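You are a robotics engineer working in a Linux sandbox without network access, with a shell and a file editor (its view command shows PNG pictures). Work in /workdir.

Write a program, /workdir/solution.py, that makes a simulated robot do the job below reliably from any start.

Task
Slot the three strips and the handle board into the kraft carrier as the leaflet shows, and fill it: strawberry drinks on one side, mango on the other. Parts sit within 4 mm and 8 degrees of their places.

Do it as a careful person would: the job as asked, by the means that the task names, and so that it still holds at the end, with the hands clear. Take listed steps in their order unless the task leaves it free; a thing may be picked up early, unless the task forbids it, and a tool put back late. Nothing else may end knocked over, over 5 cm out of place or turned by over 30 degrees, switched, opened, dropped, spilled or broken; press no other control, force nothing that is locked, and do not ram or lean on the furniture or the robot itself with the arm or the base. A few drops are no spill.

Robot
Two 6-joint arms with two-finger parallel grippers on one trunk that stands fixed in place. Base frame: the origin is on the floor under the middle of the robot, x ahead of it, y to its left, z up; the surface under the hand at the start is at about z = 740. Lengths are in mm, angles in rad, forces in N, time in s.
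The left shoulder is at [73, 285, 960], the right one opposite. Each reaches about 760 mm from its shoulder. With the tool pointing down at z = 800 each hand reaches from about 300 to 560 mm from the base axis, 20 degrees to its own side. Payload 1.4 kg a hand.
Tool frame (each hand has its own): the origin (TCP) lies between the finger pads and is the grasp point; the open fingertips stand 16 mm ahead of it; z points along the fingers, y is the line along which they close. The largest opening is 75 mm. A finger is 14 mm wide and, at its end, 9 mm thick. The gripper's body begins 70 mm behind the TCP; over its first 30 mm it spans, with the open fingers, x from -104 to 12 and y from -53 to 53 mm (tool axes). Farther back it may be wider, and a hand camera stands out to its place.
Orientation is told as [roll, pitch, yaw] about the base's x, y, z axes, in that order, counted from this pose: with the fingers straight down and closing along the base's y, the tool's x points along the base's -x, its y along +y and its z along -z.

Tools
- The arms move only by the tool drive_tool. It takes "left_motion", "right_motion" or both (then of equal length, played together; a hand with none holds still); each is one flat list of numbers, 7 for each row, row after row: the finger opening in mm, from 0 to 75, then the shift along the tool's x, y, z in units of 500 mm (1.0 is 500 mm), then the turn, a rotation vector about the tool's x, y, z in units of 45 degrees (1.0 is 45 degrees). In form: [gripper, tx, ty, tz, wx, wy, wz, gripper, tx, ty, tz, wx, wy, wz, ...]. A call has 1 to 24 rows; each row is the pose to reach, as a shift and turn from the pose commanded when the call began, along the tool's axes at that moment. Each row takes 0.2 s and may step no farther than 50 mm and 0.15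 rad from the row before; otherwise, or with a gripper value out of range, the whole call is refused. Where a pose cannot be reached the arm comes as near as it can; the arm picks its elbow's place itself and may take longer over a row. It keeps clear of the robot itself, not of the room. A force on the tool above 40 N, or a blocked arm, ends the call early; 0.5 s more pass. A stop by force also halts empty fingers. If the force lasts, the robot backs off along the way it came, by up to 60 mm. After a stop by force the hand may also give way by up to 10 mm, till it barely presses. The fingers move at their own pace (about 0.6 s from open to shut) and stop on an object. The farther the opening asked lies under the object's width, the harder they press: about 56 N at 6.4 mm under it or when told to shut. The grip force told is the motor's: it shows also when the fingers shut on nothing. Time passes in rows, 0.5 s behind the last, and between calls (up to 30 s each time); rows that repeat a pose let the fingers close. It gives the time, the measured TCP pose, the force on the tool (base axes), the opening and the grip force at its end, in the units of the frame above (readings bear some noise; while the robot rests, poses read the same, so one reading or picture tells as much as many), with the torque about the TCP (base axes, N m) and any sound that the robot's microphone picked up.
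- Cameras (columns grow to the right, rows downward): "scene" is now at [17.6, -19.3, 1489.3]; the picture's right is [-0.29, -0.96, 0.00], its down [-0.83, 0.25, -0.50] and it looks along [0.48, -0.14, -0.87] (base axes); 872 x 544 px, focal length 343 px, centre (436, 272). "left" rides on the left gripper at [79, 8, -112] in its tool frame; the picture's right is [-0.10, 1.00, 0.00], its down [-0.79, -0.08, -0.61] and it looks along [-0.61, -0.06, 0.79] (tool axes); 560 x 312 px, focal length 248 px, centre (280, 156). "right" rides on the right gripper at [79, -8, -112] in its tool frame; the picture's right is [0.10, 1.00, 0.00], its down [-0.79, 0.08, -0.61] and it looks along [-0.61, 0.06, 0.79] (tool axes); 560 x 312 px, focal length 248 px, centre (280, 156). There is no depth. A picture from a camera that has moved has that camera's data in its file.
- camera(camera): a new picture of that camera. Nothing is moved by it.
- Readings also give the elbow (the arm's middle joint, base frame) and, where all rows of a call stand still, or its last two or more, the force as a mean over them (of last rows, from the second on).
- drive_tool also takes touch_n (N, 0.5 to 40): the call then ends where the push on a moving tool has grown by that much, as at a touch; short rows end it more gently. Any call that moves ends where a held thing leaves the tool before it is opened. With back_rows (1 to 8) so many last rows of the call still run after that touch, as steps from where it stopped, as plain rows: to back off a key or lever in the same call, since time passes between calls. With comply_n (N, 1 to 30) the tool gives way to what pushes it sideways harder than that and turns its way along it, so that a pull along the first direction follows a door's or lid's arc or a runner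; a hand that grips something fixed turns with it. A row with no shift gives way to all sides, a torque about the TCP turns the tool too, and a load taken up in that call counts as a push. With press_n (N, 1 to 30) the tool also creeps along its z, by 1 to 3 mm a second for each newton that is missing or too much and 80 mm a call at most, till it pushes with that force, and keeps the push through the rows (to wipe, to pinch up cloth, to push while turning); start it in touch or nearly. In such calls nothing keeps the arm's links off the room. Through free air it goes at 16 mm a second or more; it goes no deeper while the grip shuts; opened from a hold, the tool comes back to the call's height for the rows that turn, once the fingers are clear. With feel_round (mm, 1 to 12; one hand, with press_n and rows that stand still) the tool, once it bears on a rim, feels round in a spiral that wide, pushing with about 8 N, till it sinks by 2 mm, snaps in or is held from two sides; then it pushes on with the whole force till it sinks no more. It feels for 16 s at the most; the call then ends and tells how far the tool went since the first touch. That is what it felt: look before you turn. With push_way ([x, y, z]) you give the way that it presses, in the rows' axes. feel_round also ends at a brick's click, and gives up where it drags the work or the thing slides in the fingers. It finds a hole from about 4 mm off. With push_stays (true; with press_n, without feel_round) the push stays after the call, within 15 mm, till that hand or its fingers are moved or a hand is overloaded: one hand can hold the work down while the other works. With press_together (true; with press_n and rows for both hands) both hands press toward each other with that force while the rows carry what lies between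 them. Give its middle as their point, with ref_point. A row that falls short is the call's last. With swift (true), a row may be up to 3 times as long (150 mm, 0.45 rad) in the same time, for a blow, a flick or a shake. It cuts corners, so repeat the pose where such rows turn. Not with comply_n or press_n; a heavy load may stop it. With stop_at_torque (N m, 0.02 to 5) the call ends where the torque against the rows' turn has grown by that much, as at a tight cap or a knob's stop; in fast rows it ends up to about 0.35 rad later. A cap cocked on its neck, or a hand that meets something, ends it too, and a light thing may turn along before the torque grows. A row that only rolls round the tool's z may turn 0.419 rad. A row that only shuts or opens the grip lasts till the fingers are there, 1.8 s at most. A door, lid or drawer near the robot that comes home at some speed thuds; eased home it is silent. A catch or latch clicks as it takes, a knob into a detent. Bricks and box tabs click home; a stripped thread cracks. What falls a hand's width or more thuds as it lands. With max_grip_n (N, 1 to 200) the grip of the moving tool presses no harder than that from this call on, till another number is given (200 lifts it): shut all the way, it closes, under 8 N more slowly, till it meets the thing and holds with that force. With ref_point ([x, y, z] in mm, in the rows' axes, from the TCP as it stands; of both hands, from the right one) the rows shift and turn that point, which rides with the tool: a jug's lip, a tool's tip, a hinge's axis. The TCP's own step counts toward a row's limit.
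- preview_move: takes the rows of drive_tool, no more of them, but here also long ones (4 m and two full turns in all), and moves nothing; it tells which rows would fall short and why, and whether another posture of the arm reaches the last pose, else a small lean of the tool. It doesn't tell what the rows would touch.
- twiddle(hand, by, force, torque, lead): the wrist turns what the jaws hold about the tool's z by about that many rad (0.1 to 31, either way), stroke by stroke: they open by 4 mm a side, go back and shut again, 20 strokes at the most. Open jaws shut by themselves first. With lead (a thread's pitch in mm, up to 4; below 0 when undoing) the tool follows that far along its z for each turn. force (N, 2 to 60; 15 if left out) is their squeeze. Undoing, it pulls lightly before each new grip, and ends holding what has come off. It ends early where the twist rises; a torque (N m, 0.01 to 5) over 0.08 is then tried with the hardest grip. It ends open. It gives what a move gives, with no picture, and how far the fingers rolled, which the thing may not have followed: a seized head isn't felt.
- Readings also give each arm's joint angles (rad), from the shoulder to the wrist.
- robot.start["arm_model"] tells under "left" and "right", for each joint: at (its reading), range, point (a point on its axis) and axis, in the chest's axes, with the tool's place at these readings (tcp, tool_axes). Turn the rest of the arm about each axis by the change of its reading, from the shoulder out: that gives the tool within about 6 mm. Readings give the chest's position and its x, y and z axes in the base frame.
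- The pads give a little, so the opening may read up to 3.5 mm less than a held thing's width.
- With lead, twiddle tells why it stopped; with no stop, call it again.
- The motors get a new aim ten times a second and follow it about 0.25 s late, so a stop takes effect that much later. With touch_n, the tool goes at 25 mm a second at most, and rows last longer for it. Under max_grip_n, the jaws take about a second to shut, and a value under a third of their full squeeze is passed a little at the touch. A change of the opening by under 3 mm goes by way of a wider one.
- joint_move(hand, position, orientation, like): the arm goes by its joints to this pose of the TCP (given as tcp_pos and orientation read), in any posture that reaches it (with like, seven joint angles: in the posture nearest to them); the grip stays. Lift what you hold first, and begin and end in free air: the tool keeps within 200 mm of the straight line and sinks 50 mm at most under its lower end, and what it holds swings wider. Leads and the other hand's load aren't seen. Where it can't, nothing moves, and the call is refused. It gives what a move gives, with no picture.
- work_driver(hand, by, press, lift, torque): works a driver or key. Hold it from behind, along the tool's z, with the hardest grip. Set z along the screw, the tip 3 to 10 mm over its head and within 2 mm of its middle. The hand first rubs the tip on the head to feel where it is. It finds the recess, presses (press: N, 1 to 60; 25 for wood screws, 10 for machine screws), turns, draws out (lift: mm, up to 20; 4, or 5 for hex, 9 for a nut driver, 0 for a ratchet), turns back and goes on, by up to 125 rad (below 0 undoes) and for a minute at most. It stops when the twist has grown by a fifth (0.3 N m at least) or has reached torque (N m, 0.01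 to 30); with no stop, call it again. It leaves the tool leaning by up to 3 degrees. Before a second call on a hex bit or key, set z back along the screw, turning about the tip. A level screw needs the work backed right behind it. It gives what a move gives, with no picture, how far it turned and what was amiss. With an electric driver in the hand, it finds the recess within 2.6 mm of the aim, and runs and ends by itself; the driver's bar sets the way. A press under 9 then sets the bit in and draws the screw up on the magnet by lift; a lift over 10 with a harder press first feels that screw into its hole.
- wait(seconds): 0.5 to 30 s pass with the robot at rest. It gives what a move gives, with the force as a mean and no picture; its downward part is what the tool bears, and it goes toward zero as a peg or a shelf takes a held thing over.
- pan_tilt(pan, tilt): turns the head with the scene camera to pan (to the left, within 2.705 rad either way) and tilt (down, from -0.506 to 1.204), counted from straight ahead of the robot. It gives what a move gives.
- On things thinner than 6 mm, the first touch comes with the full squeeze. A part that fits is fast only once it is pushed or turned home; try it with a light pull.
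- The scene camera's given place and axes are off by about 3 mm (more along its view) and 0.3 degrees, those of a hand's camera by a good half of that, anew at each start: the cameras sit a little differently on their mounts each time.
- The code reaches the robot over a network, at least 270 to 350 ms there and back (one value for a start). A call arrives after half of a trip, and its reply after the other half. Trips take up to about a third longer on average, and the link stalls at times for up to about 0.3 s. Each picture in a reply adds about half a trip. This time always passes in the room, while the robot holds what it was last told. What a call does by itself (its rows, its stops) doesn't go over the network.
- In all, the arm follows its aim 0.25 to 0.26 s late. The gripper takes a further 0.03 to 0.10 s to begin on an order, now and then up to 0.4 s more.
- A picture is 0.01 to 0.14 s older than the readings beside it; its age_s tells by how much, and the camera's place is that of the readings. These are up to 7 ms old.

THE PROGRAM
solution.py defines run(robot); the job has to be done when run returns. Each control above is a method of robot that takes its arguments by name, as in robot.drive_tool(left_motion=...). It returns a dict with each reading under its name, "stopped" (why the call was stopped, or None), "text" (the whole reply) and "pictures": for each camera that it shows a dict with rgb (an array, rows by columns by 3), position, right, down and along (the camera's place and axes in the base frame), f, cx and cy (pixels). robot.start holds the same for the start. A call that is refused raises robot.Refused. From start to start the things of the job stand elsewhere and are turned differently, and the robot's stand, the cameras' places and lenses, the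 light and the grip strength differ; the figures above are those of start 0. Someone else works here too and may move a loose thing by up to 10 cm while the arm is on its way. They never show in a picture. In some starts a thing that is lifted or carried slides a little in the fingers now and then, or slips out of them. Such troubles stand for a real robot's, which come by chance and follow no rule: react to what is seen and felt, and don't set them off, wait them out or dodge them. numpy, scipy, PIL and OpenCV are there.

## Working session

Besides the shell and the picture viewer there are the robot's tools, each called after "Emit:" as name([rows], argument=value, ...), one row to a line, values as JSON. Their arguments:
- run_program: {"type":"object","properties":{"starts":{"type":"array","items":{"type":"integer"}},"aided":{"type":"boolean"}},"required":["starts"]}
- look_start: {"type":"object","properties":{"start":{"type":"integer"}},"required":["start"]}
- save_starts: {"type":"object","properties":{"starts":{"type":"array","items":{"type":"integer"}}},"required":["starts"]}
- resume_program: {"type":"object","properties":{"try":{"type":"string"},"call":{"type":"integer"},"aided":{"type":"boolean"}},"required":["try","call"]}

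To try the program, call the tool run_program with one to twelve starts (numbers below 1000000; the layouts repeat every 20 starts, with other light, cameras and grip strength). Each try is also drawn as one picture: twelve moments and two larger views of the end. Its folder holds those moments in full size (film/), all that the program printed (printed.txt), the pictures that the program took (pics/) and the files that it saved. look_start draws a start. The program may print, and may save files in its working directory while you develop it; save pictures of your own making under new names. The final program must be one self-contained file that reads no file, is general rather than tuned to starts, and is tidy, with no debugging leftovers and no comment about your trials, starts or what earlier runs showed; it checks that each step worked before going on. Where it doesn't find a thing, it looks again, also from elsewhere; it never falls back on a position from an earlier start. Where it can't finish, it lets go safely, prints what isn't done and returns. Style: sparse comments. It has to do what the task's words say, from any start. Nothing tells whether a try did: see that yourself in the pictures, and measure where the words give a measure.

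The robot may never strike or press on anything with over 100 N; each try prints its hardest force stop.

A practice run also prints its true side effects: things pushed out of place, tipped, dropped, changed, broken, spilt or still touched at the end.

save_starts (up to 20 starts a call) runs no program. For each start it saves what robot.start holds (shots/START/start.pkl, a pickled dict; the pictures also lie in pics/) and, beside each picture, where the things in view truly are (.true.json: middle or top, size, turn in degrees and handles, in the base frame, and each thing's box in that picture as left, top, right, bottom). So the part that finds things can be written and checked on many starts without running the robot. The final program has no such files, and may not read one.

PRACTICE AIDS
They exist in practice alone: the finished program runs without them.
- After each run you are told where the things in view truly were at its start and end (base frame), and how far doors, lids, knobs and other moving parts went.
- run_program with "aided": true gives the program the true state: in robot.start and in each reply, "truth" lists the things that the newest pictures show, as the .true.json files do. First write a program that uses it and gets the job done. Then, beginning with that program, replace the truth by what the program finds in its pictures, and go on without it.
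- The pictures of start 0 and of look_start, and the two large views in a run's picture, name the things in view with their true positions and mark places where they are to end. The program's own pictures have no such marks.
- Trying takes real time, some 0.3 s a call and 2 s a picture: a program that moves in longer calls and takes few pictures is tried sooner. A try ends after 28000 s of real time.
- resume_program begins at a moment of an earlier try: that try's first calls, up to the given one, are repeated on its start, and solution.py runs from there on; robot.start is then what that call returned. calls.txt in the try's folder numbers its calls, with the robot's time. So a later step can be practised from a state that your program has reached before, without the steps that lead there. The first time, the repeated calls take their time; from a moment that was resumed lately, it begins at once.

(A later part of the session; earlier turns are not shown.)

```bash
cd /workdir; cat src/job.py
```

```text
STAGES = {STRIP: (50, 40, 32, 12, -2), BOARD: (58, 40, 30, 20, 10, -2), BOTTLE: (59, 48, 38, 20, -1)}


class Job(Planner):
    """The handling: every step is checked, and a Trouble leads to a new look at the whole table."""

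    def pick(self, part, arm, grip):
        holder = part.parent
        arm.span = span(part.shape, grip)
        arm.grip = opening(arm.span)
        self.travel(arm, backed(part.T @ grip, self.headroom(arm, part.T @ grip, 30, 55)))
        for height in (16, 0):
            view = self.arrive(arm) if height else self.look(arm)
            self.see(view, holder or part)
            if holder and part.shape is BOTTLE:
                self.see(view, part)
            self.take_in(view, [holder or part])
            goal = backed(part.T @ grip, height)
            if not arm.settle(goal, 2.5 if height else 1.3) or arm.miss(goal) > 6 + height / 4:
                self.snags.append(part.T @ grip)
                raise Trouble('the hand does not get to a part')
        if arm.span > 50:
            arm.slide(part.T @ grip @ pose(Z * 4), free=False)
        arm.jaws(0)
        if not (arm.holding() or arm.span == CARD < arm.width):
            self.snags.append(part.T @ grip)
            part.known = False
            raise Trouble('the fingers missed a part')
        self.take(arm, part)
        arm.slide(raised(arm.T, self.headroom(arm, arm.T, 25, 75)), 12)
        self.check_load(arm)
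        self.see_load(self.look(arm), part)

    def take(self, arm, part):
        """Notes that the part now rides in the fingers; a pinched card is squared up between their pads."""
        part.hand_to(arm)
        arm.load, arm.setbacks, L = part, 0, part.local
        if arm.span == CARD:
            R = turn(np.cross(L[:3, 1], Y * np.sign(L[1, 1]))) @ L[:3, :3]
            pinch = inverse(L)[:3, 3] * (1, 0, 1)
            part.local, skew = pose(-R @ pinch, R), 1 + 10 * np.linalg.norm(L[::2, 1]) ** 2
            part.loosen(spread_of(.4 * skew, 20, .4 * skew, 20, .6 * skew, 20, about=pose(pinch)))
            part.tie(arm, part.local, sigmas(99, .15, 99, .25, 99, .25))
        else:
            spin = 0 if part.shape is BOTTLE else 1.5
            part.loosen(spread_of(1, 1, .5, 1.5, 1.5, spin, about=pose(apply(inverse(L), Z * 8))))
        arm.unsettle(.5)

    def watch(self, arm, part, seat):
        """Has the other hand look at the part and the carrier from the side; returns that hand in a list, if it can."""
        other, rim = self.other(arm), np.c_[rectangle(100, 80), np.full(4, RIM)]
        points = np.vstack([apply(part.T, part.shape.lines[::5, 0]), apply(self.carrier.T, rim)])
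        alike = [] if part.shape is BOTTLE else [(block_shape(178, 91, RIM), self.carrier.T)]
        worth = lambda view: self.sharpness(view, part, alike) + .5 * self.sharpness(view, self.carrier)
        arm.ahead = arm.chain.solve([self.aim(part, seat, height) for height in (0, 45)], arm.q)[0]
        T = self.viewpoint(other, points, worth, (200, 380), stay=not self.troubles)
        arm.ahead = []
        if T is None:
            self.park(other)
            return []
        if other.miss(T) > 1:
            self.travel(other, T)
        self.sight(part, [self.arrive(other)])
        return [other]

    def unsure(self, part):
        """The doubt in where the part's foot is over the carrier."""
        J = part.against(self.carrier)[:2]
        return np.sqrt(np.linalg.eigvalsh(J @ self.belief.P @ J.T)[-1])

    def sight(self, part, views):
        seen = [self.see(view, self.carrier) for view in views]
        for view in views:
            self.see_load(view, part)
        return any(seen)

    def aim(self, part, seat, height, aside=0.0):
        return self.carrier.T @ pose((0, aside * np.sign(seat[1, 3]), height)) @ seat @ inverse(part.local)

    def off(self, part, seat):
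        return unstep(inverse(self.carrier.T @ seat) @ part.T)

    def line_up(self, arm, part, seat, height, eyes):
        within = 1.3 if part.shape is BOTTLE else .9
        for _ in range(4):
            arm.settle(self.aim(part, seat, height), within, point=part.local[:3, 3], rise=.3)
            self.check_load(arm)
            if not self.sight(part, [self.look(eye) for eye in eyes]):
                raise Trouble('no camera sees the carrier')
            d = self.off(part, seat)
            if np.abs(d[:2]).max() < 1.3 * within and np.abs(d[3:]).max() < .025 * within:
                break

    def lower(self, arm, part, seat, heights):
        """Lowers the part from stage to stage; returns whether nothing held it up."""
        for height in heights:
            for _ in range(2):
                ran = arm.slide(self.aim(part, seat, height), 5, free=False)
                self.check_load(arm)
                if not ran:
                    return False
                if self.off(part, seat)[2] < max(height + 3, 1.8):
                    break
            else:
                return self.off(part, seat)[2] < 7
        return True

    def approach(self, arm, part, seat):
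        """The pose over the seat to come to first: high, and clear of what stands in the carrier."""
        hover, asides = STAGES[part.shape][0], (10, 20, 30) if part.shape is BOTTLE else (0,)
        shifts = np.array([(hover + up, aside) for up in range(6, 60, 8) for aside in asides])
        poses = np.array([self.aim(part, seat, *shift) for shift in shifts])
        q, room = arm.solve(poses)
        value = np.minimum(self.clearance(arm, q)[:, 0], 16) + shifts @ (.1, -.1) + 100 * np.minimum(room, .06)
        return poses[(value - 99 * (room < 0)).argmax()]

    def jostle(self):
        self.carrier.loosen(NUDGED)
        for part in self.whole(self.carrier)[1][1:]:
            part.loosen(spread_of(.1, .1, 0, .5, 0, 0))

    def insert(self, arm, part, seat):
        """Puts the part into its seat; returns the hands whose cameras watched."""
        hover, *stages = STAGES[part.shape]
        self.travel(arm, self.approach(arm, part, seat))
        blind = not self.sight(part, [self.arrive(arm)])
        if blind:
            self.watch(arm, part, seat)
        arm.slide(self.aim(part, seat, hover + 6, 4), 15)
        self.check_load(arm)
        eyes = [arm]
        if blind or part.shape is not BOTTLE or self.unsure(part) > 1.2:
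            eyes += self.watch(arm, part, seat)
        for _ in range(5):
            self.line_up(arm, part, seat, hover, eyes)
            done = self.lower(arm, part, seat, stages)
            self.jostle()
            if done:
                self.sight(part, [self.look(eyes[-1])])
                if np.abs(self.off(part, seat)[:3]).max() < 8:
                    return eyes
            part.loosen(spread_of(.3, .1, .5, .2, 1, .2, about=inverse(part.local)))
            arm.slide(raised(arm.T, hover - self.off(part, seat)[2]), 8, free=False)
            self.check_load(arm)
            self.sight(part, [self.look(eye) for eye in eyes])
        raise Trouble('a part would not go in')

    def let_go(self, arm, wider):
        arm.slide(arm.T, free=False)
        arm.jaws(arm.span + wider)
        arm.load = None
        arm.unsettle(.5)

    def release(self, arm, part, seat, eyes):
        self.let_go(arm, 9.2 if part.shape is BOTTLE else 11.5)
        play = spread_of(.8, .8, .5, 1, 1, .01) if part.shape is BOTTLE else spread_of(.6, .25, 1, .7, .7, .3)
        part.put(seat, play, self.carrier)
        self.jostle()
        arm.slide(raised(arm.T, self.headroom(arm, arm.T, 30, 60)), 12)
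        view = self.look(eyes[-1])
        self.see(view, self.carrier)
        if self.measure(view, part, .42, spread_of(1, 1, 8, 2, 3, .01)) is False:
            part.known = False
            raise Trouble('a part is not in its place')

    def set_aside(self, arm):
        """Puts what the hand holds down on a bare spot, so that it can be taken with another grip."""
        part, T = arm.load, self.plan_rest(arm)
        if T is None:
            raise Trouble('there is no spot to put a part down on')
        self.travel(arm, raised(T @ inverse(part.local), 50))
        view = self.arrive(arm)
        self.take_in(view)
        self.see_load(view, part)
        for height in (8, -2):
            arm.slide(raised(T @ inverse(part.local), height), 8, free=height > 0)
            self.check_load(arm)
        self.let_go(arm, opening(arm.span) - arm.span)
        if fallen(part):
            part.put(part.T, anyhow(part, 2, 2))
        else:
            self.set_down(part, part.T)
            part.known = part.shape is BOTTLE
        arm.slide(raised(arm.T, self.headroom(arm, arm.T, 30, 70)), 12)

    def hand_over(self, giver, T, grip):
        """Holds the card out at T, where the other hand takes it with that grip."""
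        card, taker = giver.load, self.other(giver)
        self.park(taker)
        self.travel(giver, T @ inverse(card.local))
        taker.span, taker.grip = CARD, 22.0
        self.travel(taker, card.T @ grip @ pose(Z * -100))
        for distance in (55, 22, 0):
            self.check_load(giver)
            for arm in self.arms:
                self.see_load(self.look(arm), card)
            goal = card.T @ grip @ pose(Z * -distance)
            if taker.miss(goal) > 80:
                raise Trouble('the hands do not get to each other')
            taker.settle(goal, 1.3 + distance / 20)
        if taker.miss(card.T @ grip) > 5:
            taker.slide(taker.T @ pose(Z * -50))
            raise Trouble('the hands do not get to each other')
        taker.jaws(0)
        if not taker.holding():
            raise Trouble('the fingers missed a part')
        self.take(taker, card)
        self.let_go(giver, 17)
        giver.slide(giver.T @ pose(Z * -70), 15)
        self.check_load(taker)
        self.see_load(self.look(taker), card)

    def deliver(self, arm):
        """Takes what the hand holds to its place or, where that grip won't do, a step nearer to it."""
        part, seat = arm.load, self.plan_seat(arm) if arm.setbacks < 3 else None
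        if seat is not None:
            self.release(arm, part, seat, self.insert(arm, part, seat))
        elif part.shape is not BOTTLE and self.due(part) and arm.setbacks < 5 and (plan := self.plan_hand_over(arm)):
            self.hand_over(arm, *plan)
        else:
            self.set_aside(arm)

    def advance(self):
        """Does the next step of the job; returns False when none is left."""
        holding = [arm for arm in self.arms if arm.load]
        if holding:
            self.deliver(holding[0])
        elif all(map(self.seated, self.parts)):
            return False
        elif plan := next(filter(None, self.choices()), None):
            self.pick(*plan)
        else:
            raise Trouble('the next part is not to be seen, or out of reach')
        return True

    def withdraw(self, arm):
        """Takes the hand straight up out of whatever it was doing."""
        arm.ahead = []
        arm.jaws(arm.grip)
        if arm.load and not arm.holding():
            arm.load.hand_to(None)
            arm.load.known, arm.load = False, None
        if not arm.load and arm.grip == 0:
            arm.jaws(min(arm.span + 12, 75))
        if arm.T[2, 3] < CLUTTER + 60:
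            above = raised(arm.T, self.headroom(arm, arm.T, 10, np.clip(CLUTTER + 30 - arm.T[2, 3], 70, 130)))
            if arm.slide(above, 12):
                arm.settle(above, 8)

    def take_stock(self):
        for arm in self.arms:
            self.withdraw(arm)
            if self.troubles % 3 == 2 and arm in self.calibrated:
                arm.doubt(.2)
                self.calibrated.remove(arm)
        if self.troubles > 1:
            self.turn_head()
        view = self.survey()
        self.find_holders()
        for arm in self.arms[::-1]:
            if arm not in self.calibrated:
                self.calibrate(arm)
        for part in self.parts:
            if not part.known:
                self.find_part(part, view)
        self.clutter = Clutter(view, self.standing())

    def work(self):
        """Goes through the job, taking stock of the table at first, after any trouble and at the end."""
        steps, most, fresh_look = 0, 0, True
        while self.troubles < 9 and steps < 30:
            try:
                if fresh_look:
                    self.take_stock()
                if self.advance():
                    fresh_look = False
                elif fresh_look:
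                    return
                else:
                    fresh_look = True
            except (Trouble, self.robot.Refused, np.linalg.LinAlgError) as trouble:
                print('Looking again:', trouble)
                self.troubles, fresh_look = self.troubles + 1, True
                for arm in self.arms:
                    arm.setbacks += 1
            steps, done = steps + 1, sum(map(self.seated, self.parts))
            if done > most:
                self.troubles, self.snags, steps, most = 0, [], 0, done

    def finish(self):
        """Leaves the hands empty and clear, and tells what is not done."""
        for arm in self.arms:
            try:
                self.withdraw(arm)
                if arm.load:
                    self.set_aside(arm)
                self.park(arm)
            except (Trouble, self.robot.Refused):
                if arm.load:
                    arm.slide(raised(arm.T, TABLE - arm.T[2, 3]), 5, free=False, touch_n=10)
                    self.let_go(arm, 17)
                    self.withdraw(arm)
        names = ['a strip'] * 3 + ['the handle board'] + [f'a {flavour} drink' for flavour in FLAVOURS for _ in range(4)]
        undone = [name for name, part in zip(names, self.parts) if not self.seated(part)]
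        print('Not in place: ' + ', '.join(undone) if undone else 'The carrier is built and filled.')


def run(robot):
    job = Job(robot)
    try:
        job.work()
    finally:
        job.finish()
```

```bash
cd /workdir; cat src/head.py src/geom.py src/chain.py src/arm.py
```

```text
"""Builds the drinks carrier (three strips, the handle board) and fills it with strawberry and mango drinks.

Things are found by fitting their edges to the pictures. A Kalman filter ties these fits to the arms' joint
readings, so that every part can be lined up by eye before it is lowered. Lengths are in mm, angles in rad.
"""
import heapq
from collections import namedtuple
from functools import cached_property

import cv2
import numpy as np
from scipy.optimize import linear_sum_assignment
from scipy.spatial.transform import Rotation

TABLE, CLUTTER = 740.0, 845.0
CARD, FLOOR, RIM = 2.5, 4.0, 50.0
SLOTS_X = (-43.0, 0.0, 43.0)
CELLS_X, CELLS_Y = (-65.2, -21.5, 21.5, 65.2), 22.0
RACK_Y = (-45.0, 0.0, 45.0)
NEAR, FAR = (150, -560), (720, 400)
FLAVOURS = ('strawberry', 'mango')
STATES = 160
DOWN = np.diag([-1.0, 1.0, -1.0])
X, Y, Z = np.eye(3)


class Trouble(Exception):
    pass


def turn(v):
    return Rotation.from_rotvec(np.asarray(v, float)).as_matrix()


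def turn_vector(R):
    return Rotation.from_matrix(R).as_rotvec()


def pose(p=(0, 0, 0), R=np.eye(3)):
    T = np.zeros((np.shape(p)[:-1] or np.shape(R)[:-2]) + (4, 4))
    T[..., :3, :3], T[..., :3, 3], T[..., 3, 3] = R, p, 1
    return T


def vector(x, y, z):
    return np.stack(np.broadcast_arrays(x, y, z), -1)


def inverse(T):
    return pose(-T[:3, :3].T @ T[:3, 3], T[:3, :3].T)


def apply(T, P):
    return np.asarray(P, float) @ T[:3, :3].T + T[:3, 3]


def flat(x, y, yaw, z=TABLE):
    return pose((x, y, z), turn(Z * yaw))


def step(d):
    return pose(d[:3], turn(d[3:]))


def unstep(T):
    return np.r_[T[:3, 3], turn_vector(T[:3, :3])]


def yaw_of(T):
    return float(np.arctan2(T[1, 0], T[0, 0]))


def wrap(a, period=2 * np.pi):
    return (a + period / 2) % period - period / 2


def unit(v):
    return v / np.maximum(np.linalg.norm(v, axis=-1, keepdims=True), 1e-9)


def raised(T, height):
    return pose(vector(0, 0, height)) @ T


def spun(angle):
    return pose(R=turn(vector(0, 0, angle)))


def hand_pose(p, yaw, tilt=0.0, roll=0.0):
    """Fingers down and closing across the heading yaw; tilt points them forward along it."""
    return pose(p, Rotation.from_euler('ZYX', vector(yaw, -tilt, roll)).as_matrix() @ DOWN)


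class Chain:
    """Kinematics of one arm, for many postures at once."""

    def __init__(self, start, hand):
        model = start['arm_model'][hand]
        self.used = [i for i, a in enumerate(model['axis']) if np.linalg.norm(a) > .5]
        chest = pose(start['chest position'], Rotation.from_matrix(np.transpose(start['chest axes'])).as_matrix())
        self.at = np.array(model['at'])[self.used]
        self.low, self.high = np.array(model['range'])[self.used].T
        self.points = apply(chest, np.array(model['point'])[self.used])
        self.axes = unit(np.array(model['axis'])[self.used]) @ chest[:3, :3].T
        self.tool = chest @ pose(model['tcp'], Rotation.from_matrix(np.transpose(model['tool_axes'])).as_matrix())

    def frames(self, q):
        """Tool poses, and a point on and the direction of each joint's axis."""
        q = np.atleast_2d(q)
        T, points, axes = np.tile(np.eye(4), (len(q), 1, 1)), [], []
        for p, a, angle in zip(self.points, self.axes, (q - self.at).T):
            points.append(T[:, :3, :3] @ p + T[:, :3, 3])
            axes.append(T[:, :3, :3] @ a)
            K = np.cross(np.eye(3), a)
            S = np.tile(np.eye(4), (len(q), 1, 1))
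            S[:, :3, :3] += np.sin(angle)[:, None, None] * K + (1 - np.cos(angle))[:, None, None] * (K @ K)
            S[:, :3, 3] = p - S[:, :3, :3] @ p
            T = T @ S
        return T @ self.tool, np.stack(points, 1), np.stack(axes, 1)

    def forward(self, q):
        return self.frames(q)[0][0]

    def solve(self, goals, seed=None, offset=0.0):
        """Joint angles for the poses, and how far inside the joints' ranges each lies (below 0: out of reach)."""
        goals = np.reshape(goals, (-1, 4, 4))
        if seed is None:
            q = np.tile([0, .6, 1.3, 1.0, np.pi / 2, 0], (len(goals), 1))
            way = goals[:, :3, 3] - 170 * goals[:, :3, 2] - 44 * goals[:, :3, 0] - self.points[0]
            bearing = np.arctan2(way[:, 1], way[:, 0])
            q[:, 0] = bearing * self.axes[0, 2]
            q[:, 5] = wrap(np.arctan2(-goals[:, 0, 1], goals[:, 1, 1]) - bearing) * -self.axes[0, 2]
        else:
            q = np.array(np.broadcast_to(seed, (len(goals), 6)))
        for _ in range(30):
            T, points, axes = self.frames(q)
            miss = np.c_[goals[:, :3, 3] - T[:, :3, 3],
                         200 * turn_vector(goals[:, :3, :3] @ T[:, :3, :3].transpose(0, 2, 1))]
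            if np.abs(miss).max() < .01:
                break
            Jt = np.concatenate([np.cross(axes, T[:, None, :3, 3] - points), 200 * axes], 2)
            d = np.linalg.solve(Jt @ Jt.transpose(0, 2, 1) + 30 * np.eye(6), Jt @ miss[..., None])[..., 0]
            q = np.clip(q + d / np.maximum(1, np.abs(d).max(1, keepdims=True) / .4), self.low - .1, self.high + .1)
            q[:, 2] = np.maximum(q[:, 2], .32)
        read = q - offset
        room = np.minimum(np.minimum(read - self.low, self.high - read).min(1), (read[:, 2] - .4) / 2)
        return q, np.where(np.abs(miss).max(1) < .3, room, -1)


class Arm:
    """One arm: where its hand truly is, and moves that make up for the friction in its joints."""
    OFFSET, PLAY = np.array([22, 18, 18, 32, 30, 50]) * 1e-3, np.array([2, 3, 3, 3, 3, 4]) * 1e-3
    GUARD = guard_balls()

    def __init__(self, robot, belief, hand):
        self.robot, self.belief, self.hand = robot, belief, hand
        self.side = 1 if hand == 'left' else -1
        self.chain, self.grip, self.ahead = Chain(robot.start, hand), 75.0, []
        self.load, self.span, self.setbacks = None, 0.0, 0
        self.rest = hand_pose((235, 410 * self.side, 985), .4 * self.side, .1)
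        self.offset = belief.reserve(self.OFFSET)
        self.play, self.lash = belief.reserve(self.PLAY), belief.reserve([.003])[0]
        self.friction = np.ones(6)
        self.read, self.flank, self.cached = np.array(robot.start[hand + '_joint angles'])[self.chain.used], 0.0, None
        self.note(robot.start)
        self.aim = self.read.copy()
        self.mount = inverse(self.chain.forward(self.read)) @ camera_pose(robot.start['pictures'][hand])
        self.camera, self.fingers = Body(belief), Body(belief)
        self.fingers.put(np.eye(4), 0, self)
        self.camera.put(self.mount, spread_of(1.5, 1.5, 1.8, .17, .17, .17), self)

    @property
    def q(self):
        x = self.belief.x
        return self.read + x[self.offset] + x[self.play] - np.eye(6)[0] * x[self.lash] * self.flank

    def bearing(self, T):
        return np.arctan2(*(T[:3, 3] - self.chain.points[0])[1::-1])

    def as_read(self, q):
        return np.asarray(q) - self.belief.x[self.offset]

    def frames(self):
        q = self.q
        if self.cached is None or (self.cached[0] != q).any():
            self.cached = q, [part[0] for part in self.chain.frames(q)]
        return self.cached[1]

    @property
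    def T(self):
        return self.frames()[0]

    def jacobian(self):
        T, points, axes = self.frames()
        joints = np.vstack([(np.cross(axes, T[:3, 3] - points) @ T[:3, :3]).T, (axes @ T[:3, :3]).T])
        J = np.zeros((6, STATES))
        J[:, self.offset] = J[:, self.play] = joints
        J[:, self.lash] = -joints[:, 0] * self.flank
        return J

    def bulk(self, q):
        """Balls (x, y, z, radius) round the links and the hand, for each posture."""
        T, points, _ = self.chain.frames(q)
        links = [points[:, i] + (points[:, i + 1] - points[:, i]) * t
                 for i, n in enumerate((1, 4, 4, 1, 1)) for t in np.arange(n) / n]
        hand = carried(T, hand_bulk(self.width))
        return np.concatenate([np.dstack([np.stack(links, 1), np.full((len(T), len(links)), 48)]), hand], 1)

    def unsettle(self, amount):
        """Forgets part of what is known of the joints' play."""
        keep, belief = np.exp(-.5 * amount ** 2), self.belief
        belief.x[self.play] *= keep
        belief.P[self.play] *= keep
        belief.P[:, self.play] *= keep
        belief.P[self.play, self.play] += (1 - keep ** 2) * self.PLAY ** 2

    def doubt(self, share):
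        self.belief.P[self.offset, self.offset] += (share * self.OFFSET) ** 2

    def note_pose(self, T):
        read = self.chain.solve(T, self.read)[0][0]
        moved, self.read = read - self.read, read
        self.flank = np.clip(self.flank + moved[0] / .0035, -1, 1)
        self.unsettle(np.linalg.norm(moved) / .5 + min(.2, 40 * np.abs(moved).max()))

    def note(self, reply):
        R = Rotation.from_euler('xyz', reply[self.hand + '_orientation']).as_matrix()
        self.note_pose(pose(reply[self.hand + '_tcp_pos'], R @ DOWN))
        self.width, self.lift = reply[self.hand + '_gripper_width'], reply[self.hand + '_wrist_force'][2]

    def leeway(self, q):
        """How much nearer to the robot's own body the hand may come, for each posture."""
        T, points, _ = self.chain.frames(self.as_read(q))
        balls = carried(T, self.GUARD)
        trunk = gap(TRUNK, np.eye(4), balls[..., :3].reshape(-1, 3)).reshape(len(T), -1)
        shoulder = np.linalg.norm(balls[..., :3] - points[:, 1:2], axis=2) - 42
        return (np.minimum(trunk, shoulder) - balls[..., 3]).min(1)

    def solve(self, goals):
        """True joint angles for the poses, and the room that is left to the joints' limits and the robot's body."""
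        q, room = self.chain.solve(goals, offset=self.belief.x[self.offset])
        room[room > 0] = np.minimum(room[room > 0], (self.leeway(q)[room > 0] - 2) / 70)
        return q, room

    def send(self, aims, **options):
        """Commands rows of joint angles; returns whether they ran through."""
        for first in range(0, len(aims), 24):
            part, back = aims[first:first + 24], inverse(self.chain.forward(self.aim))
            rows = [[self.grip, *unstep(back @ T) / np.repeat([500, np.pi / 4], 3)] for T in self.chain.frames(part)[0]]
            reply = self.robot.drive_tool(**{self.hand + '_motion': np.ravel(rows).tolist()}, **options)
            self.note(reply)
            self.aim = part[-1].copy()
            if reply['stopped'] or 'out of reach' in reply['text']:
                self.aim = self.read.copy()
                return False
        return True

    def paced(self, aims):
        """The same rows, with more put in wherever a step is too long for one row."""
        aims = np.vstack([self.aim, aims])
        T, out = self.chain.frames(aims)[0], []
        for a, b, A, B in zip(aims, aims[1:], T, T[1:]):
            d = unstep(inverse(A) @ B)
            n = int(max(np.linalg.norm(d[:3]) / 45, np.linalg.norm(d[3:]) / .14)) + 1
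            out.append(np.linspace(a, b, n + 1)[1:])
        return np.vstack(out)

    def band(self, q):
        """How far each joint stays behind its aim; the shoulder's friction grows with the arm's reach."""
        T, points, _ = self.chain.frames(q)
        reach = np.linalg.norm((T[0, :3, 3] - 130 * T[0, :3, 2] - points[0, 1])[:2])
        return self.friction * np.array([4, .039 * max(reach, 170), 7.3, 5, 7.5, 7.5]) * 1e-3

    def follow(self, path, free=True, **options):
        """Runs along true joint angles; each joint's aim leads it by its dead band."""
        start, lash, x = self.read, abs(self.belief.x[self.lash]), self.belief.x
        last, way, aims, band = self.q, np.zeros(6), [], self.band(path[-1])
        rest = start + np.clip(self.aim - start, -band, band)
        for q in path:
            moving = np.abs(q - last) > .0009
            last, way = np.where(moving, q, last), np.where(moving, np.sign(q - last), way)
            aim = last - x[self.offset] - x[self.play] + way * (band + np.eye(6)[0] * lash)
            aims.append(np.where(way == 0, rest, aim))
        if not self.send(self.paced(aims), **options):
            return False
        if free:
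            lead = self.aim - self.read
            ran = (np.abs(self.read - start) > .003) & (way != 0)
            miss = np.where(ran, lead - way * band, lead - np.clip(lead, -1.3 * band, 1.3 * band))
            small = np.clip(miss, -.005, .005)
            self.aim -= miss - .7 * small
            self.friction = np.clip(self.friction + .06 * way * small * ran / band, .7, 1.5)
        return True

    def slide(self, goal, pace=25.0, **options):
        """Moves the hand along a straight line, pace mm to the row."""
        T = self.T
        d = unstep(inverse(T) @ goal)
        rows = int(max(np.linalg.norm(d[:3]) / pace, np.linalg.norm(d[3:]) / .08)) + 1
        t = np.linspace(0, 1, rows + 1 + (rows > 1))[1:]
        poses = np.array([T @ step(d * s) for s in .5 * t + .25 * (1 - np.cos(np.pi * t))])
        return self.follow(self.chain.solve(poses, self.q)[0], **options)

    def miss(self, goal, point=(0, 0, 0), rise=1.0):
        """How far the point of the hand, and things 40 mm round it, are from the goal; height counts rise times."""
        shift = (apply(goal, point) - apply(self.T, point)) * (1, 1, rise)
        return np.hypot(np.linalg.norm(shift), 40 * np.linalg.norm(turn_vector(goal[:3, :3].T @ self.T[:3, :3])))

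    def settle(self, goal, within, point=(0, 0, 0), rise=1.0):
        """Brings the hand to the goal as nearly as it goes; returns whether nothing held it up."""
        for _ in range(4):
            if self.miss(goal, point, rise) < within:
                break
            if not self.slide(goal) or self.lift > 4.5 and self.T[2, 3] > goal[2, 3] + 2.5:
                return False
        return True

    def jaws(self, opening, **options):
        self.grip = float(opening)
        self.send(self.aim[None], **options)

    def holding(self):
        return max(self.span - 6, .45) < self.width < self.span + max(2.5, min(40 - self.span, self.span / 2))
```

```bash
cd /workdir; cat src/table.py src/scout.py
```

```text
class Station:
    """The robot and the things on its table: looking at them, and moving between them."""
    MARGIN = 18.0

    def __init__(self, robot):
        self.robot, self.belief, self.things = robot, Belief(), []
        self.arms = [Arm(robot, self.belief, hand) for hand in ('left', 'right')]
        self.head, self.head_given = Body(self.belief), camera_pose(robot.start['pictures']['scene'])
        self.head.put(self.head_given, spread_of(3, 3, 4, .35, .35, .35))
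        self.random, self.clutter = np.random.default_rng(0), None

    def thing(self, shape):
        self.things.append(Body(self.belief, shape))
        return self.things[-1]

    def other(self, arm):
        return self.arms[arm is self.arms[0]]

    def standing(self, but=()):
        return [(TRUNK, np.eye(4))] + [(thing.shape, thing.T) for thing in self.things if thing.known and thing not in but]

    def look(self, arm=None, masked=True):
        name = arm.hand if arm else 'scene'
        pic = self.robot.camera(camera=name)['pictures'][name]
        if arm:
            arm.note_pose(camera_pose(pic) @ inverse(arm.mount))
        else:
            self.head.local = camera_pose(pic) @ inverse(self.head_given) @ self.head.local
            self.head_given = camera_pose(pic)
        view = View(pic, arm.camera if arm else self.head)
        if masked:
            self.mask(view)
        return view

    def mask(self, view):
        view.T = view.camera.T
        for arm in self.arms:
            balls = () if view.camera is arm.camera else np.delete(arm.bulk(arm.q)[0], np.s_[11:-4], 0)
            view.cover([apply(arm.T, hull) for hull in hand_hulls(arm.width)], balls)

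    def whole(self, body):
        """The shape of a body together with what stands in it, and these things."""
        inside = [thing for thing in self.things if thing.known and thing.parent is body]
        return Group([(body.shape, np.eye(4))] + [(thing.shape, thing.local) for thing in inside]), [body] + inside

    def fit(self, view, body, shape, but, extra=0.0):
        """The best fit within what is believed of the body's pose, widened by the covariance extra."""
        view.T, J = view.camera.T, body.against(view.camera)
        root = np.linalg.cholesky(J @ self.belief.P @ J.T + extra + spread_of(.2, .2, .2, .1, .1, .1))
        return search(view, shape, body.T, root, self.standing(but))

    def measure(self, view, body, need=.45, jolt=None, shape=None, but=()):
        """Fits the body to the picture and learns from it; returns whether it was there (None if it can't tell).

        jolt is the covariance of a sudden shift, which is believed only where the picture speaks clearly for it.
        """
        shape, but = shape or body.shape, [body, *but]
        fit = self.fit(view, body, shape, but)
        if jolt is not None and fit.share < .8:
            wide = self.fit(view, body, shape, but, jolt)
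            if wide.score > fit.score + 2 + .06 * wide.count and wide.share > need + .1:
                body.loosen(jolt)
                fit = wide
        if fit.count < 12 or fit.share < need:
            return False if fit.count >= 12 and fit.share < .8 * need else None
        middle = pose(shape.middle)
        if fit.rough:
            self.belief.learn(body.against(view.camera), fit.info, fit.pull, spread_of(1, 1, 1, .5, .5, .5, about=middle))
            fit = self.fit(view, body, shape, but)
        if fit.share >= need:
            far = max(1, np.linalg.norm(apply(body.T, shape.middle) - view.T[:3, 3]) / 250)
            floor = spread_of(.15, .15, .2, .15, .15, .1, about=middle) * far ** 2
            self.belief.learn(body.against(view.camera), fit.info, fit.pull, floor)
        view.T = view.camera.T
        return True

    def locate(self, view, but=()):
        """Finds roughly where the camera is, from all that stands on the table taken as one rigid thing."""
        things = [thing for thing in self.things if thing.known and thing.shape is not LEAFLET and thing not in but
                  and thing.parent not in self.arms]
        anchor = min(things, key=lambda thing: np.linalg.norm(thing.T[:3, 3] - apply(view.T, Z * 200)))
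        shape = Group([(thing.shape, inverse(anchor.T) @ thing.T) for thing in things])
        fit = self.fit(view, anchor, shape, things, spread_of(1, 1, 1, .3, .3, .3))
        if fit.share < .42 or fit.count < 80:
            return False
        self.belief.learn(anchor.against(view.camera), fit.info, fit.pull, spread_of(2, 2, 2, .6, .6, .6))
        view.T = view.camera.T
        return True

    def clearance(self, arm, q, width=None, but=()):
        """For each posture, the room to the things, above all clutter, and to the other arm."""
        T, bulk = arm.chain.frames(q)[0], arm.bulk(q)
        balls = hand_balls(arm.grip if width is None else width)
        if arm.load and arm.load not in but:
            balls = np.vstack([balls, carried(arm.load.local[None], arm.load.shape.balls)[0]])
        balls = np.concatenate([carried(T, balls), bulk[:, 7:11]], 1)
        P, r = balls[..., :3].reshape(-1, 3), balls[..., 3].ravel()
        lowest = P[:, 2] - r
        room = np.minimum(lowest - TABLE, self.clutter.gap(P) - r) if self.clutter else lowest - TABLE
        for shape, at in self.standing([*but, arm.load]):
            near = np.abs(apply(inverse(at), P) - shape.box[0]) < shape.box[1] + r[:, None] + 30
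            near = near[:, 0] & near[:, 1] & near[:, 2]
            room[near] = np.minimum(room[near], gap(shape, at, P[near]) - r[near])
        other = self.other(arm)
        mine, others = arm.bulk(arm.as_read(q)), other.bulk(other.as_read([other.q, *other.ahead])).reshape(1, -1, 4)
        arms = np.minimum(apart(mine[:, 3:], others) - 22, arm.leeway(q) + 8)
        return np.c_[np.minimum(room.reshape(len(T), -1).min(1), 30), lowest.reshape(len(T), -1).min(1) - CLUTTER, arms]

    def route(self, arm, goal):
        """Joint angles on a free way to the posture goal, or None."""
        ends = np.array([arm.q, goal])
        poses, at_ends = arm.chain.frames(ends)[0], self.clearance(arm, ends)

        def slack(q):
            away = np.linalg.norm(arm.chain.frames(q)[0][:, None, :3, 3] - poses[:, :3, 3], axis=2)
            need = np.minimum((at_ends - 1.5 + .3 * away[..., None]).min(1), self.MARGIN)
            return (self.clearance(arm, q) - need).min(1)

        def leg(a, b):
            return np.linspace(a, b, int(np.abs((b - a) * (1.5, 1.5, 1.2, 1, 1, .6)).max() / .045) + 2)[1:]

        if slack(leg(*ends)).min() >= 0:
            return ends
        lifted, room = arm.solve(np.array([raised(T, h) for T in poses for h in (25, 50, 80, 120)]))
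        around = ends[0] + self.random.random((240, 1)).round(1) * (ends[1] - ends[0])
        around[:120] = np.repeat(ends, 60, 0)
        around += self.random.normal(size=around.shape) * (.1, .2, .2, .2, .05, .05) * self.random.uniform(.2, 1.5, (240, 1))
        around = np.clip(around, arm.chain.low + .1, arm.chain.high - .1)
        nodes = np.vstack([lifted[room > .02], around[around[:, 2] > .45]])
        nodes = np.vstack([ends, nodes[slack(nodes) > 1]])
        cost = np.linalg.norm((nodes[:, None] - nodes) * (1.5, 1.5, 1.2, .7, .7, .3), axis=2)
        queue, came = [(0, 0, 0, 0)], {}
        for _ in range(500):
            while queue and queue[0][2] in came:
                heapq.heappop(queue)
            if not queue:
                break
            _, spent, i, before = heapq.heappop(queue)
            if i and slack(leg(nodes[before], nodes[i])).min() < 0:
                continue
            came[i] = before
            if i == 1:
                way = [1]
                while way[0]:
                    way.insert(0, came[way[0]])
                return nodes[way]
            for j in range(len(nodes)):
                heapq.heappush(queue, (spent + cost[i, j] + 1.5 * cost[j, 1], spent + cost[i, j] + .05, j, i))
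        return None

    def travel(self, arm, goal):
        q, room = arm.solve(goal)
        if room[0] < 0:
            raise Trouble(f'the {arm.hand} hand cannot reach {goal[:3, 3].round()}')
        if self.clearance(arm, q)[0, 2] < self.MARGIN:
            self.park(self.other(arm))
        way = self.route(arm, q[0])
        if way is None and not self.parked(self.other(arm)) and goal is not arm.rest:
            self.park(self.other(arm))
            way = self.route(arm, q[0])
        if way is None:
            raise Trouble(f'the {arm.hand} arm finds no free way to {goal[:3, 3].round()}')
        rows = []
        for a, b in zip(way, way[1:]):
            t = np.linspace(0, 1, int(np.abs((b - a) * (1.4, 1.4, 1.2, 1, 1, .8)).max() / .085) + 3)[1:, None]
            rows.append(a + (b - a) * (.4 * t + .3 * (1 - np.cos(np.pi * t))))
        if not arm.follow(np.vstack(rows)):
            self.check_load(arm)
            raise Trouble(f'the {arm.hand} arm was stopped on its way')
        self.check_load(arm)

    def check_load(self, arm):
        if arm.load and not arm.holding():
            raise Trouble('a part slipped out of the fingers')

    def parked(self, arm):
        return arm.miss(arm.rest) < 50

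    def park(self, arm):
        if not self.parked(arm):
            self.travel(arm, arm.rest)

    def headroom(self, arm, T, low, high):
        """The greatest height between low and high up to which the hand can rise straight from T."""
        heights = np.linspace(low, high, 8)
        reachable = np.cumprod(arm.solve(np.array([raised(T, h) for h in heights]))[1] > .025)
        return heights[max(reachable.sum() - 1, 0)]

    def lookouts(self, arm, points, distances, margin, stay):
        """Random free poses of the hand from which the points lie in its camera's field."""
        n, middle = 1500, points.mean(0)
        draw = lambda low, high: self.random.uniform(low, high, n)
        bearing = arm.bearing(pose(middle))
        poses = np.tile(np.eye(4), (n, 1, 1))
        poses[:, :3, :3] = Rotation.from_euler('ZYX', np.c_[bearing + draw(-1.6, 1.6), draw(-.9, .1), draw(-.35, .35)]).as_matrix() @ DOWN
        view = View(self.robot.start['pictures'][arm.hand], arm.camera)
        view.cover([apply(arm.T, hull) for hull in hand_hulls(arm.width)], rim=6)
        view.T = arm.camera.local
        aims = view.T[:3, 3] + view.rays(np.c_[draw(90, 470), draw(50, 180)]) * draw(*distances)[:, None]
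        poses[:, :3, 3] = middle - (poses[:, :3, :3] @ aims[..., None])[..., 0]
        if stay:
            poses[0] = arm.T
        U = view.pixels((points - poses[:, None, :3, 3]) @ poses[:, :3, :3])
        poses = poses[(view.open_at(U).mean(1) > .7) & ((U > 8) & (U < view.size - 8)).all((1, 2))
                      & (poses[:, 2, 3] > CLUTTER + 25)]
        if len(poses):
            q, room = arm.solve(poses)
            poses, q = poses[room > .12], q[room > .12]
        return list(poses[(self.clearance(arm, q) > (margin, 20, self.MARGIN + 4)).all(1)]) if len(poses) else []

    def viewpoint(self, arm, points, worth, distances, margin=25.0, stay=True):
        """A free pose from which the hand's camera sees the points, the best by worth(view)."""
        poses, view = [], View(self.robot.start['pictures'][arm.hand], arm.camera)
        for _ in range(5):
            if len(poses) < 30:
                poses += self.lookouts(arm, points, distances, margin, stay)
        best = None
        for T in poses[:60]:
            view.T, view.free = T @ arm.camera.local, np.ones_like(view.free)
            other = self.other(arm)
            view.cover([apply(at, hull) for at, width in ((T, arm.width), (other.T, other.width))
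                        for hull in hand_hulls(width)], np.delete(other.bulk(other.q)[0], np.s_[11:-4], 0))
            value = worth(view) + .4 * (arm.miss(T) < 1)
            if best is None or value > best[0]:
                best = value, T

    def sharpness(self, view, body, alike=()):
        """How well a picture from there would fix the body's pose; edges in front of alike things count little."""
        mid, half = view.marks(body.shape, body.T, self.standing([body]), 10.0)
        U, _, normals = view.normals(body.T, mid, half)
        J = view.jacobian(body.T, mid, normals) @ carry(pose(-body.shape.middle)) / np.repeat([1, body.shape.radius / 2], 3)
        J[hidden(view.T[:3, 3], view.on_level(U, TABLE), alike)] *= .5
        return -np.log(np.trace(np.linalg.inv(J.T @ J + np.eye(6) / 9)))


ON_TABLE, UPRIGHT = spread_of(8, 8, .2, .1, .1, 4), spread_of(8, 8, .2, .1, .1, .01)
NUDGED, SHOVED, SHOVED_ROUND = spread_of(1, 1, 0, 0, 0, .6), spread_of(8, 8, 0, 0, 0, 4), spread_of(8, 8, 0, 0, 0, 0)
Region = namedtuple('Region', 'shape T')


def fallen(body):
    return body.T[2, 2] < np.cos(np.radians(12))


def anyhow(body, mm, degrees):
    """The covariance of a pose that is equally unsure every way."""
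    spin = 0 if body.shape is BOTTLE else degrees
    return spread_of(mm, mm, mm, degrees, degrees, spin, about=pose(body.shape.middle))


class Scout(Station):
    """Knows the things of the job and their places, and finds them again when they have moved or fallen."""

    def __init__(self, robot):
        super().__init__(robot)
        self.holders = self.carrier, self.rack, self.stand = self.thing(CARRIER), self.thing(RACK), self.thing(STAND)
        self.leaflets = [self.thing(LEAFLET) for _ in range(2)]
        self.strips, self.board = [self.thing(STRIP) for _ in range(3)], self.thing(BOARD)
        self.bottles = {flavour: [self.thing(BOTTLE) for _ in range(4)] for flavour in FLAVOURS}
        self.cards = [*self.strips, self.board]
        self.colours = {card: 'card' for card in self.cards}
        self.colours.update({bottle: flavour for flavour in FLAVOURS for bottle in self.bottles[flavour]})
        self.parts = list(self.colours)
        self.slots = {STRIP: (self.rack, [pose((0, y, FLOOR)) for y in RACK_Y]), BOARD: (self.stand, [pose(Z * FLOOR)])}
        for card, T in zip(self.cards, self.slots[STRIP][1] + self.slots[BOARD][1]):
            card.put(T, spread_of(1.5, .3, .2, 2, .2, .3), self.slots[card.shape][0])
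        self.calibrated, self.near_side = [], None

    def seats(self, part):
        """Where the part may go, in the carrier's frame."""
        if part is self.board:
            return [pose(Z * FLOOR, turn(Z * a)) for a in (0, np.pi)]
        if part.shape is STRIP:
            return [pose((x, 0, FLOOR), turn(Z * a)) for x in SLOTS_X for a in (np.pi / 2, -np.pi / 2)]
        if self.near_side is None:
            self.near_side = -1 if self.carrier.T[0, 1] > 0 else 1
        side = self.near_side * (1 if self.colours[part] == FLAVOURS[0] else -1)
        return [pose((x, side * CELLS_Y, FLOOR)) for x in CELLS_X]

    def vacant(self, places, holder, part):
        taken = [other.local[:3, 3] for other in self.whole(holder)[1] if other.shape is part.shape and other is not part]
        return [T for T in places if all(np.linalg.norm(p - T[:3, 3]) > 15 for p in taken)]

    def open_seats(self, part):
        return self.vacant(self.seats(part), self.carrier, part)[:4 if part.shape is BOTTLE else 2]

    def seated(self, part):
        if not part.known or part.parent is not self.carrier:
            return False
        if part.shape is STRIP and self.seated(self.board):
            return True
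        level = np.cos(np.radians(7))
        return any(np.linalg.norm(T[:3, 3]) < 3.5 and T[2, 2] > level and (part.shape is BOTTLE or T[0, 0] > level)
                   for T in (inverse(seat) @ part.local for seat in self.seats(part)))

    def set_down(self, body, T):
        body.put(flat(*T[:2, 3], yaw_of(T)), UPRIGHT if body.shape is BOTTLE else ON_TABLE)

    def survey(self):
        """Checks on everything in a picture from the head, and looks in it for what is missing."""
        for arm in self.arms:
            self.park(arm)
        view = self.look()
        if not self.leaflets[0].known:
            for leaflet, fit in zip(self.leaflets, find_leaflets(view)):
                self.set_down(leaflet, fit.T)
        for holder in self.holders:
            self.find_holder(view, holder)
        for part in self.parts:
            if part.known and part.parent in (self.rack, self.stand) and part.parent.known:
                upper = apply(part.T, part.shape.face[part.shape.face[:, 2] > 20])
                part.known = lookup(view, view.tints['card'], upper, 1).mean() > .45
                part.loosen(spread_of(1, .2, .1, 3, .1, .2) * bool(self.calibrated))
            loose = part.parent in (None, self.carrier) and not self.seated(part)
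            if part.known and part.shape is BOTTLE and not fallen(part) and part.parent not in self.arms:
                part.known = capped(view, self.colours[part], part.T, [] if loose else self.standing([part]))
            if part.known and loose:
                part.known = bool(self.measure(view, part, .55))
        self.find_drinks(view)
        return view

    def turn_head(self):
        self.robot.pan_tilt(pan=self.random.uniform(-.45, .25), tilt=self.random.uniform(1.0, 1.15))
        self.head.loosen(spread_of(.5, .5, .5, .1, .1, .1))

    def find_holder(self, view, body):
        shape, parts = self.whole(body)
        others = [other for other in self.standing(parts) if other[0] is not BOTTLE]
        if not body.known:
            self.set_down(body, find_brown(view, shape, NEAR, FAR, -np.pi / 2, others).T)
        else:
            there = body.T[:2, 3]
            fit = find_brown(view, shape, there - 130, there + 130, yaw_of(body.T), others)
            if fit.score > refine(view, shape, body.T, body.T, loose_root(), others, (3, 2)).score + 3:
                self.set_down(body, fit.T)
            else:
                body.loosen(NUDGED * 4)
        body.known = bool(self.measure(view, body, .4, shape=shape, but=parts))

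    def find_drinks(self, view):
        """Looks for the missing drinks among what stands on the table."""
        found = find_bottles(view, self.standing())
        for flavour, bottles in self.bottles.items():
            fits = [fit for kind, fit in found if kind == flavour and fit.share > .58]
            for bottle, fit in zip([b for b in bottles if not b.known], fits):
                self.set_down(bottle, fit.T)
                self.measure(view, bottle)

    def find_holders(self):
        """Has the hands look for a carrier, rack or stand that the head did not find."""
        for holder in self.holders:
            needed = holder is self.carrier or any(card.parent is holder for card in self.cards)
            for arm in self.arms:
                if needed and not holder.known and self.face(arm, Region(CARRIER, flat(380, 100 * arm.side, 0)), (300, 420)):
                    self.find_holder(self.look(arm), holder)
            if needed and not holder.known:
                raise Trouble('the carrier, the rack or the stand is not to be seen')

    def usual_places(self, part):
        """The vacant slots and cells that a part may have dropped into."""
        if part.shape is BOTTLE:
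            cells = [pose((x, y, FLOOR)) for x in CELLS_X for y in (-CELLS_Y, CELLS_Y)]
            return [self.carrier.T @ T for T in self.vacant(cells, self.carrier, part)]
        holder, slots = self.slots[part.shape]
        return [body.T @ T for body, places in ((holder, slots), (self.carrier, self.seats(part)[::2]))
                for T in self.vacant(places, body, part)]

    def find_part(self, part, overview):
        """Looks for a part that has fallen or is hidden: from the head, then closely from several places."""
        last = np.clip(part.T[:2, 3], (270, -380), (480, 220))
        regions = [flat(*last, np.pi / 2), self.carrier.T, *(flat(*last + self.random.uniform(-90, 90, 2), 1) for _ in range(2))]
        views, guesses, aim = [overview], self.usual_places(part), np.zeros(3)
        for _ in range(8):
            fit = find_fallen(views, part.shape, self.colours[part], self.standing(), guesses, self.random)
            part.put(fit.T, anyhow(part, 2, 2.5))
            middle = apply(fit.T, part.shape.middle)
            aimed, plain = np.linalg.norm(middle - aim) < 30, fit.share > .75 and fit.count > 50
            if len(views) > 1 and (aimed or plain) and fit.count > 25 and self.measure(views[-1], part, .56):
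                if (np.abs(apply(inverse(self.carrier.T), middle)[:2]) < (89, 46)).all():
                    part.hand_to(self.carrier)
                return
            if fit.share > .45 and not aimed:
                target, aim, guesses = part, middle, guesses + [fit.T]
            else:
                part.known, target = False, Region(CARRIER, regions.pop(0)) if regions else None
            arms = sorted(self.arms, key=lambda arm: self.random.normal(-arm.side * target.T[1, 3], 100)) if target else []
            arm = next((arm for arm in arms if self.face(arm, target, (190, 310))), None)
            part.known = False
            if arm:
                views.append(self.arrive(arm))
                self.take_in(views[-1])
                if part.shape is BOTTLE:
                    self.find_drinks(views[-1])
            if part.known or not target:
                return

    def calibrate(self, arm):
        """Finds the hand's camera on its mount from the fingers, and the joints' errors from the things."""
        for _ in range(3):
            if self.face(arm, self.carrier, (270, 380), 29):
                view = self.look(arm, masked=False)
                if arm.grip > 60:
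                    self.measure(view, arm.fingers, shape=finger_shape(arm.width))
                self.mask(view)
                if self.locate(view):
                    self.take_in(view)
                    self.calibrated.append(arm)
                    return
        raise Trouble(f'the {arm.hand} camera does not find the things')

    def face(self, arm, body, distances=(170, 280), margin=25.0):
        """Brings the hand's camera to a new place with a good view of the body; returns whether there is one."""
        self.park(self.other(arm))
        points = apply(body.T, body.shape.lines[::len(body.shape.lines) // 12, 0])
        T = self.viewpoint(arm, points, lambda view: self.sharpness(view, body), distances, margin, stay=False)
        if T is not None:
            self.travel(arm, T)
        return T is not None

    def arrive(self, arm):
        """A first picture after a long way."""
        view = self.look(arm)
        self.locate(view)
        return view

    def see_whole(self, view, body, need, jolt=None):
        """Measures the cards that stand in a thing, as each may lean, and then all of it together."""
        for part in self.whole(body)[1][1:]:
            if part.shape is not BOTTLE:
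                self.measure(view, part, .62)
        shape, parts = self.whole(body)
        return self.measure(view, body, need, jolt, shape, parts)

    def see(self, view, body):
        """Makes sure of a thing's place; returns whether it is in the picture's field at all."""
        shape, parts = self.whole(body)
        if len(view.marks(shape, body.T, self.standing(parts))[0]) < 35:
            return False
        jolt = anyhow(body, 4, 4) if fallen(body) else SHOVED_ROUND if body.shape is BOTTLE else SHOVED
        if self.see_whole(view, body, .5 if body.shape is BOTTLE else .47, jolt) is False:
            body.known = body in self.holders
            raise Trouble('a thing is not where it was')
        return True

    def take_in(self, view, but=()):
        """Measures whatever else the picture shows well."""
        for thing in self.things:
            if thing.known and thing.parent is None and thing.shape is not LEAFLET and thing not in but:
                U = view.pixels(apply(thing.T, thing.shape.middle))
                if view.open_at(U) and np.linalg.norm(thing.T[:3, 3] - view.T[:3, 3]) < 400:
                    self.see_whole(view, thing, .65)

    def see_load(self, view, part):
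        """Makes sure of how a part sits in the fingers."""
        before, slide = part.local, spread_of(3, .2, 3, .5, 6, .5, about=inverse(part.local) @ pose(Z * 8))
        if all(self.measure(view, part, .42, jolt) is False for jolt in (slide, 6 * slide + anyhow(part, 1, 2))):
            raise Trouble('the part in the fingers is not as it should be')
        if np.linalg.norm(unstep(inverse(before) @ part.local)[3:]) > .12:
            raise Trouble('a part has turned in the fingers')
```

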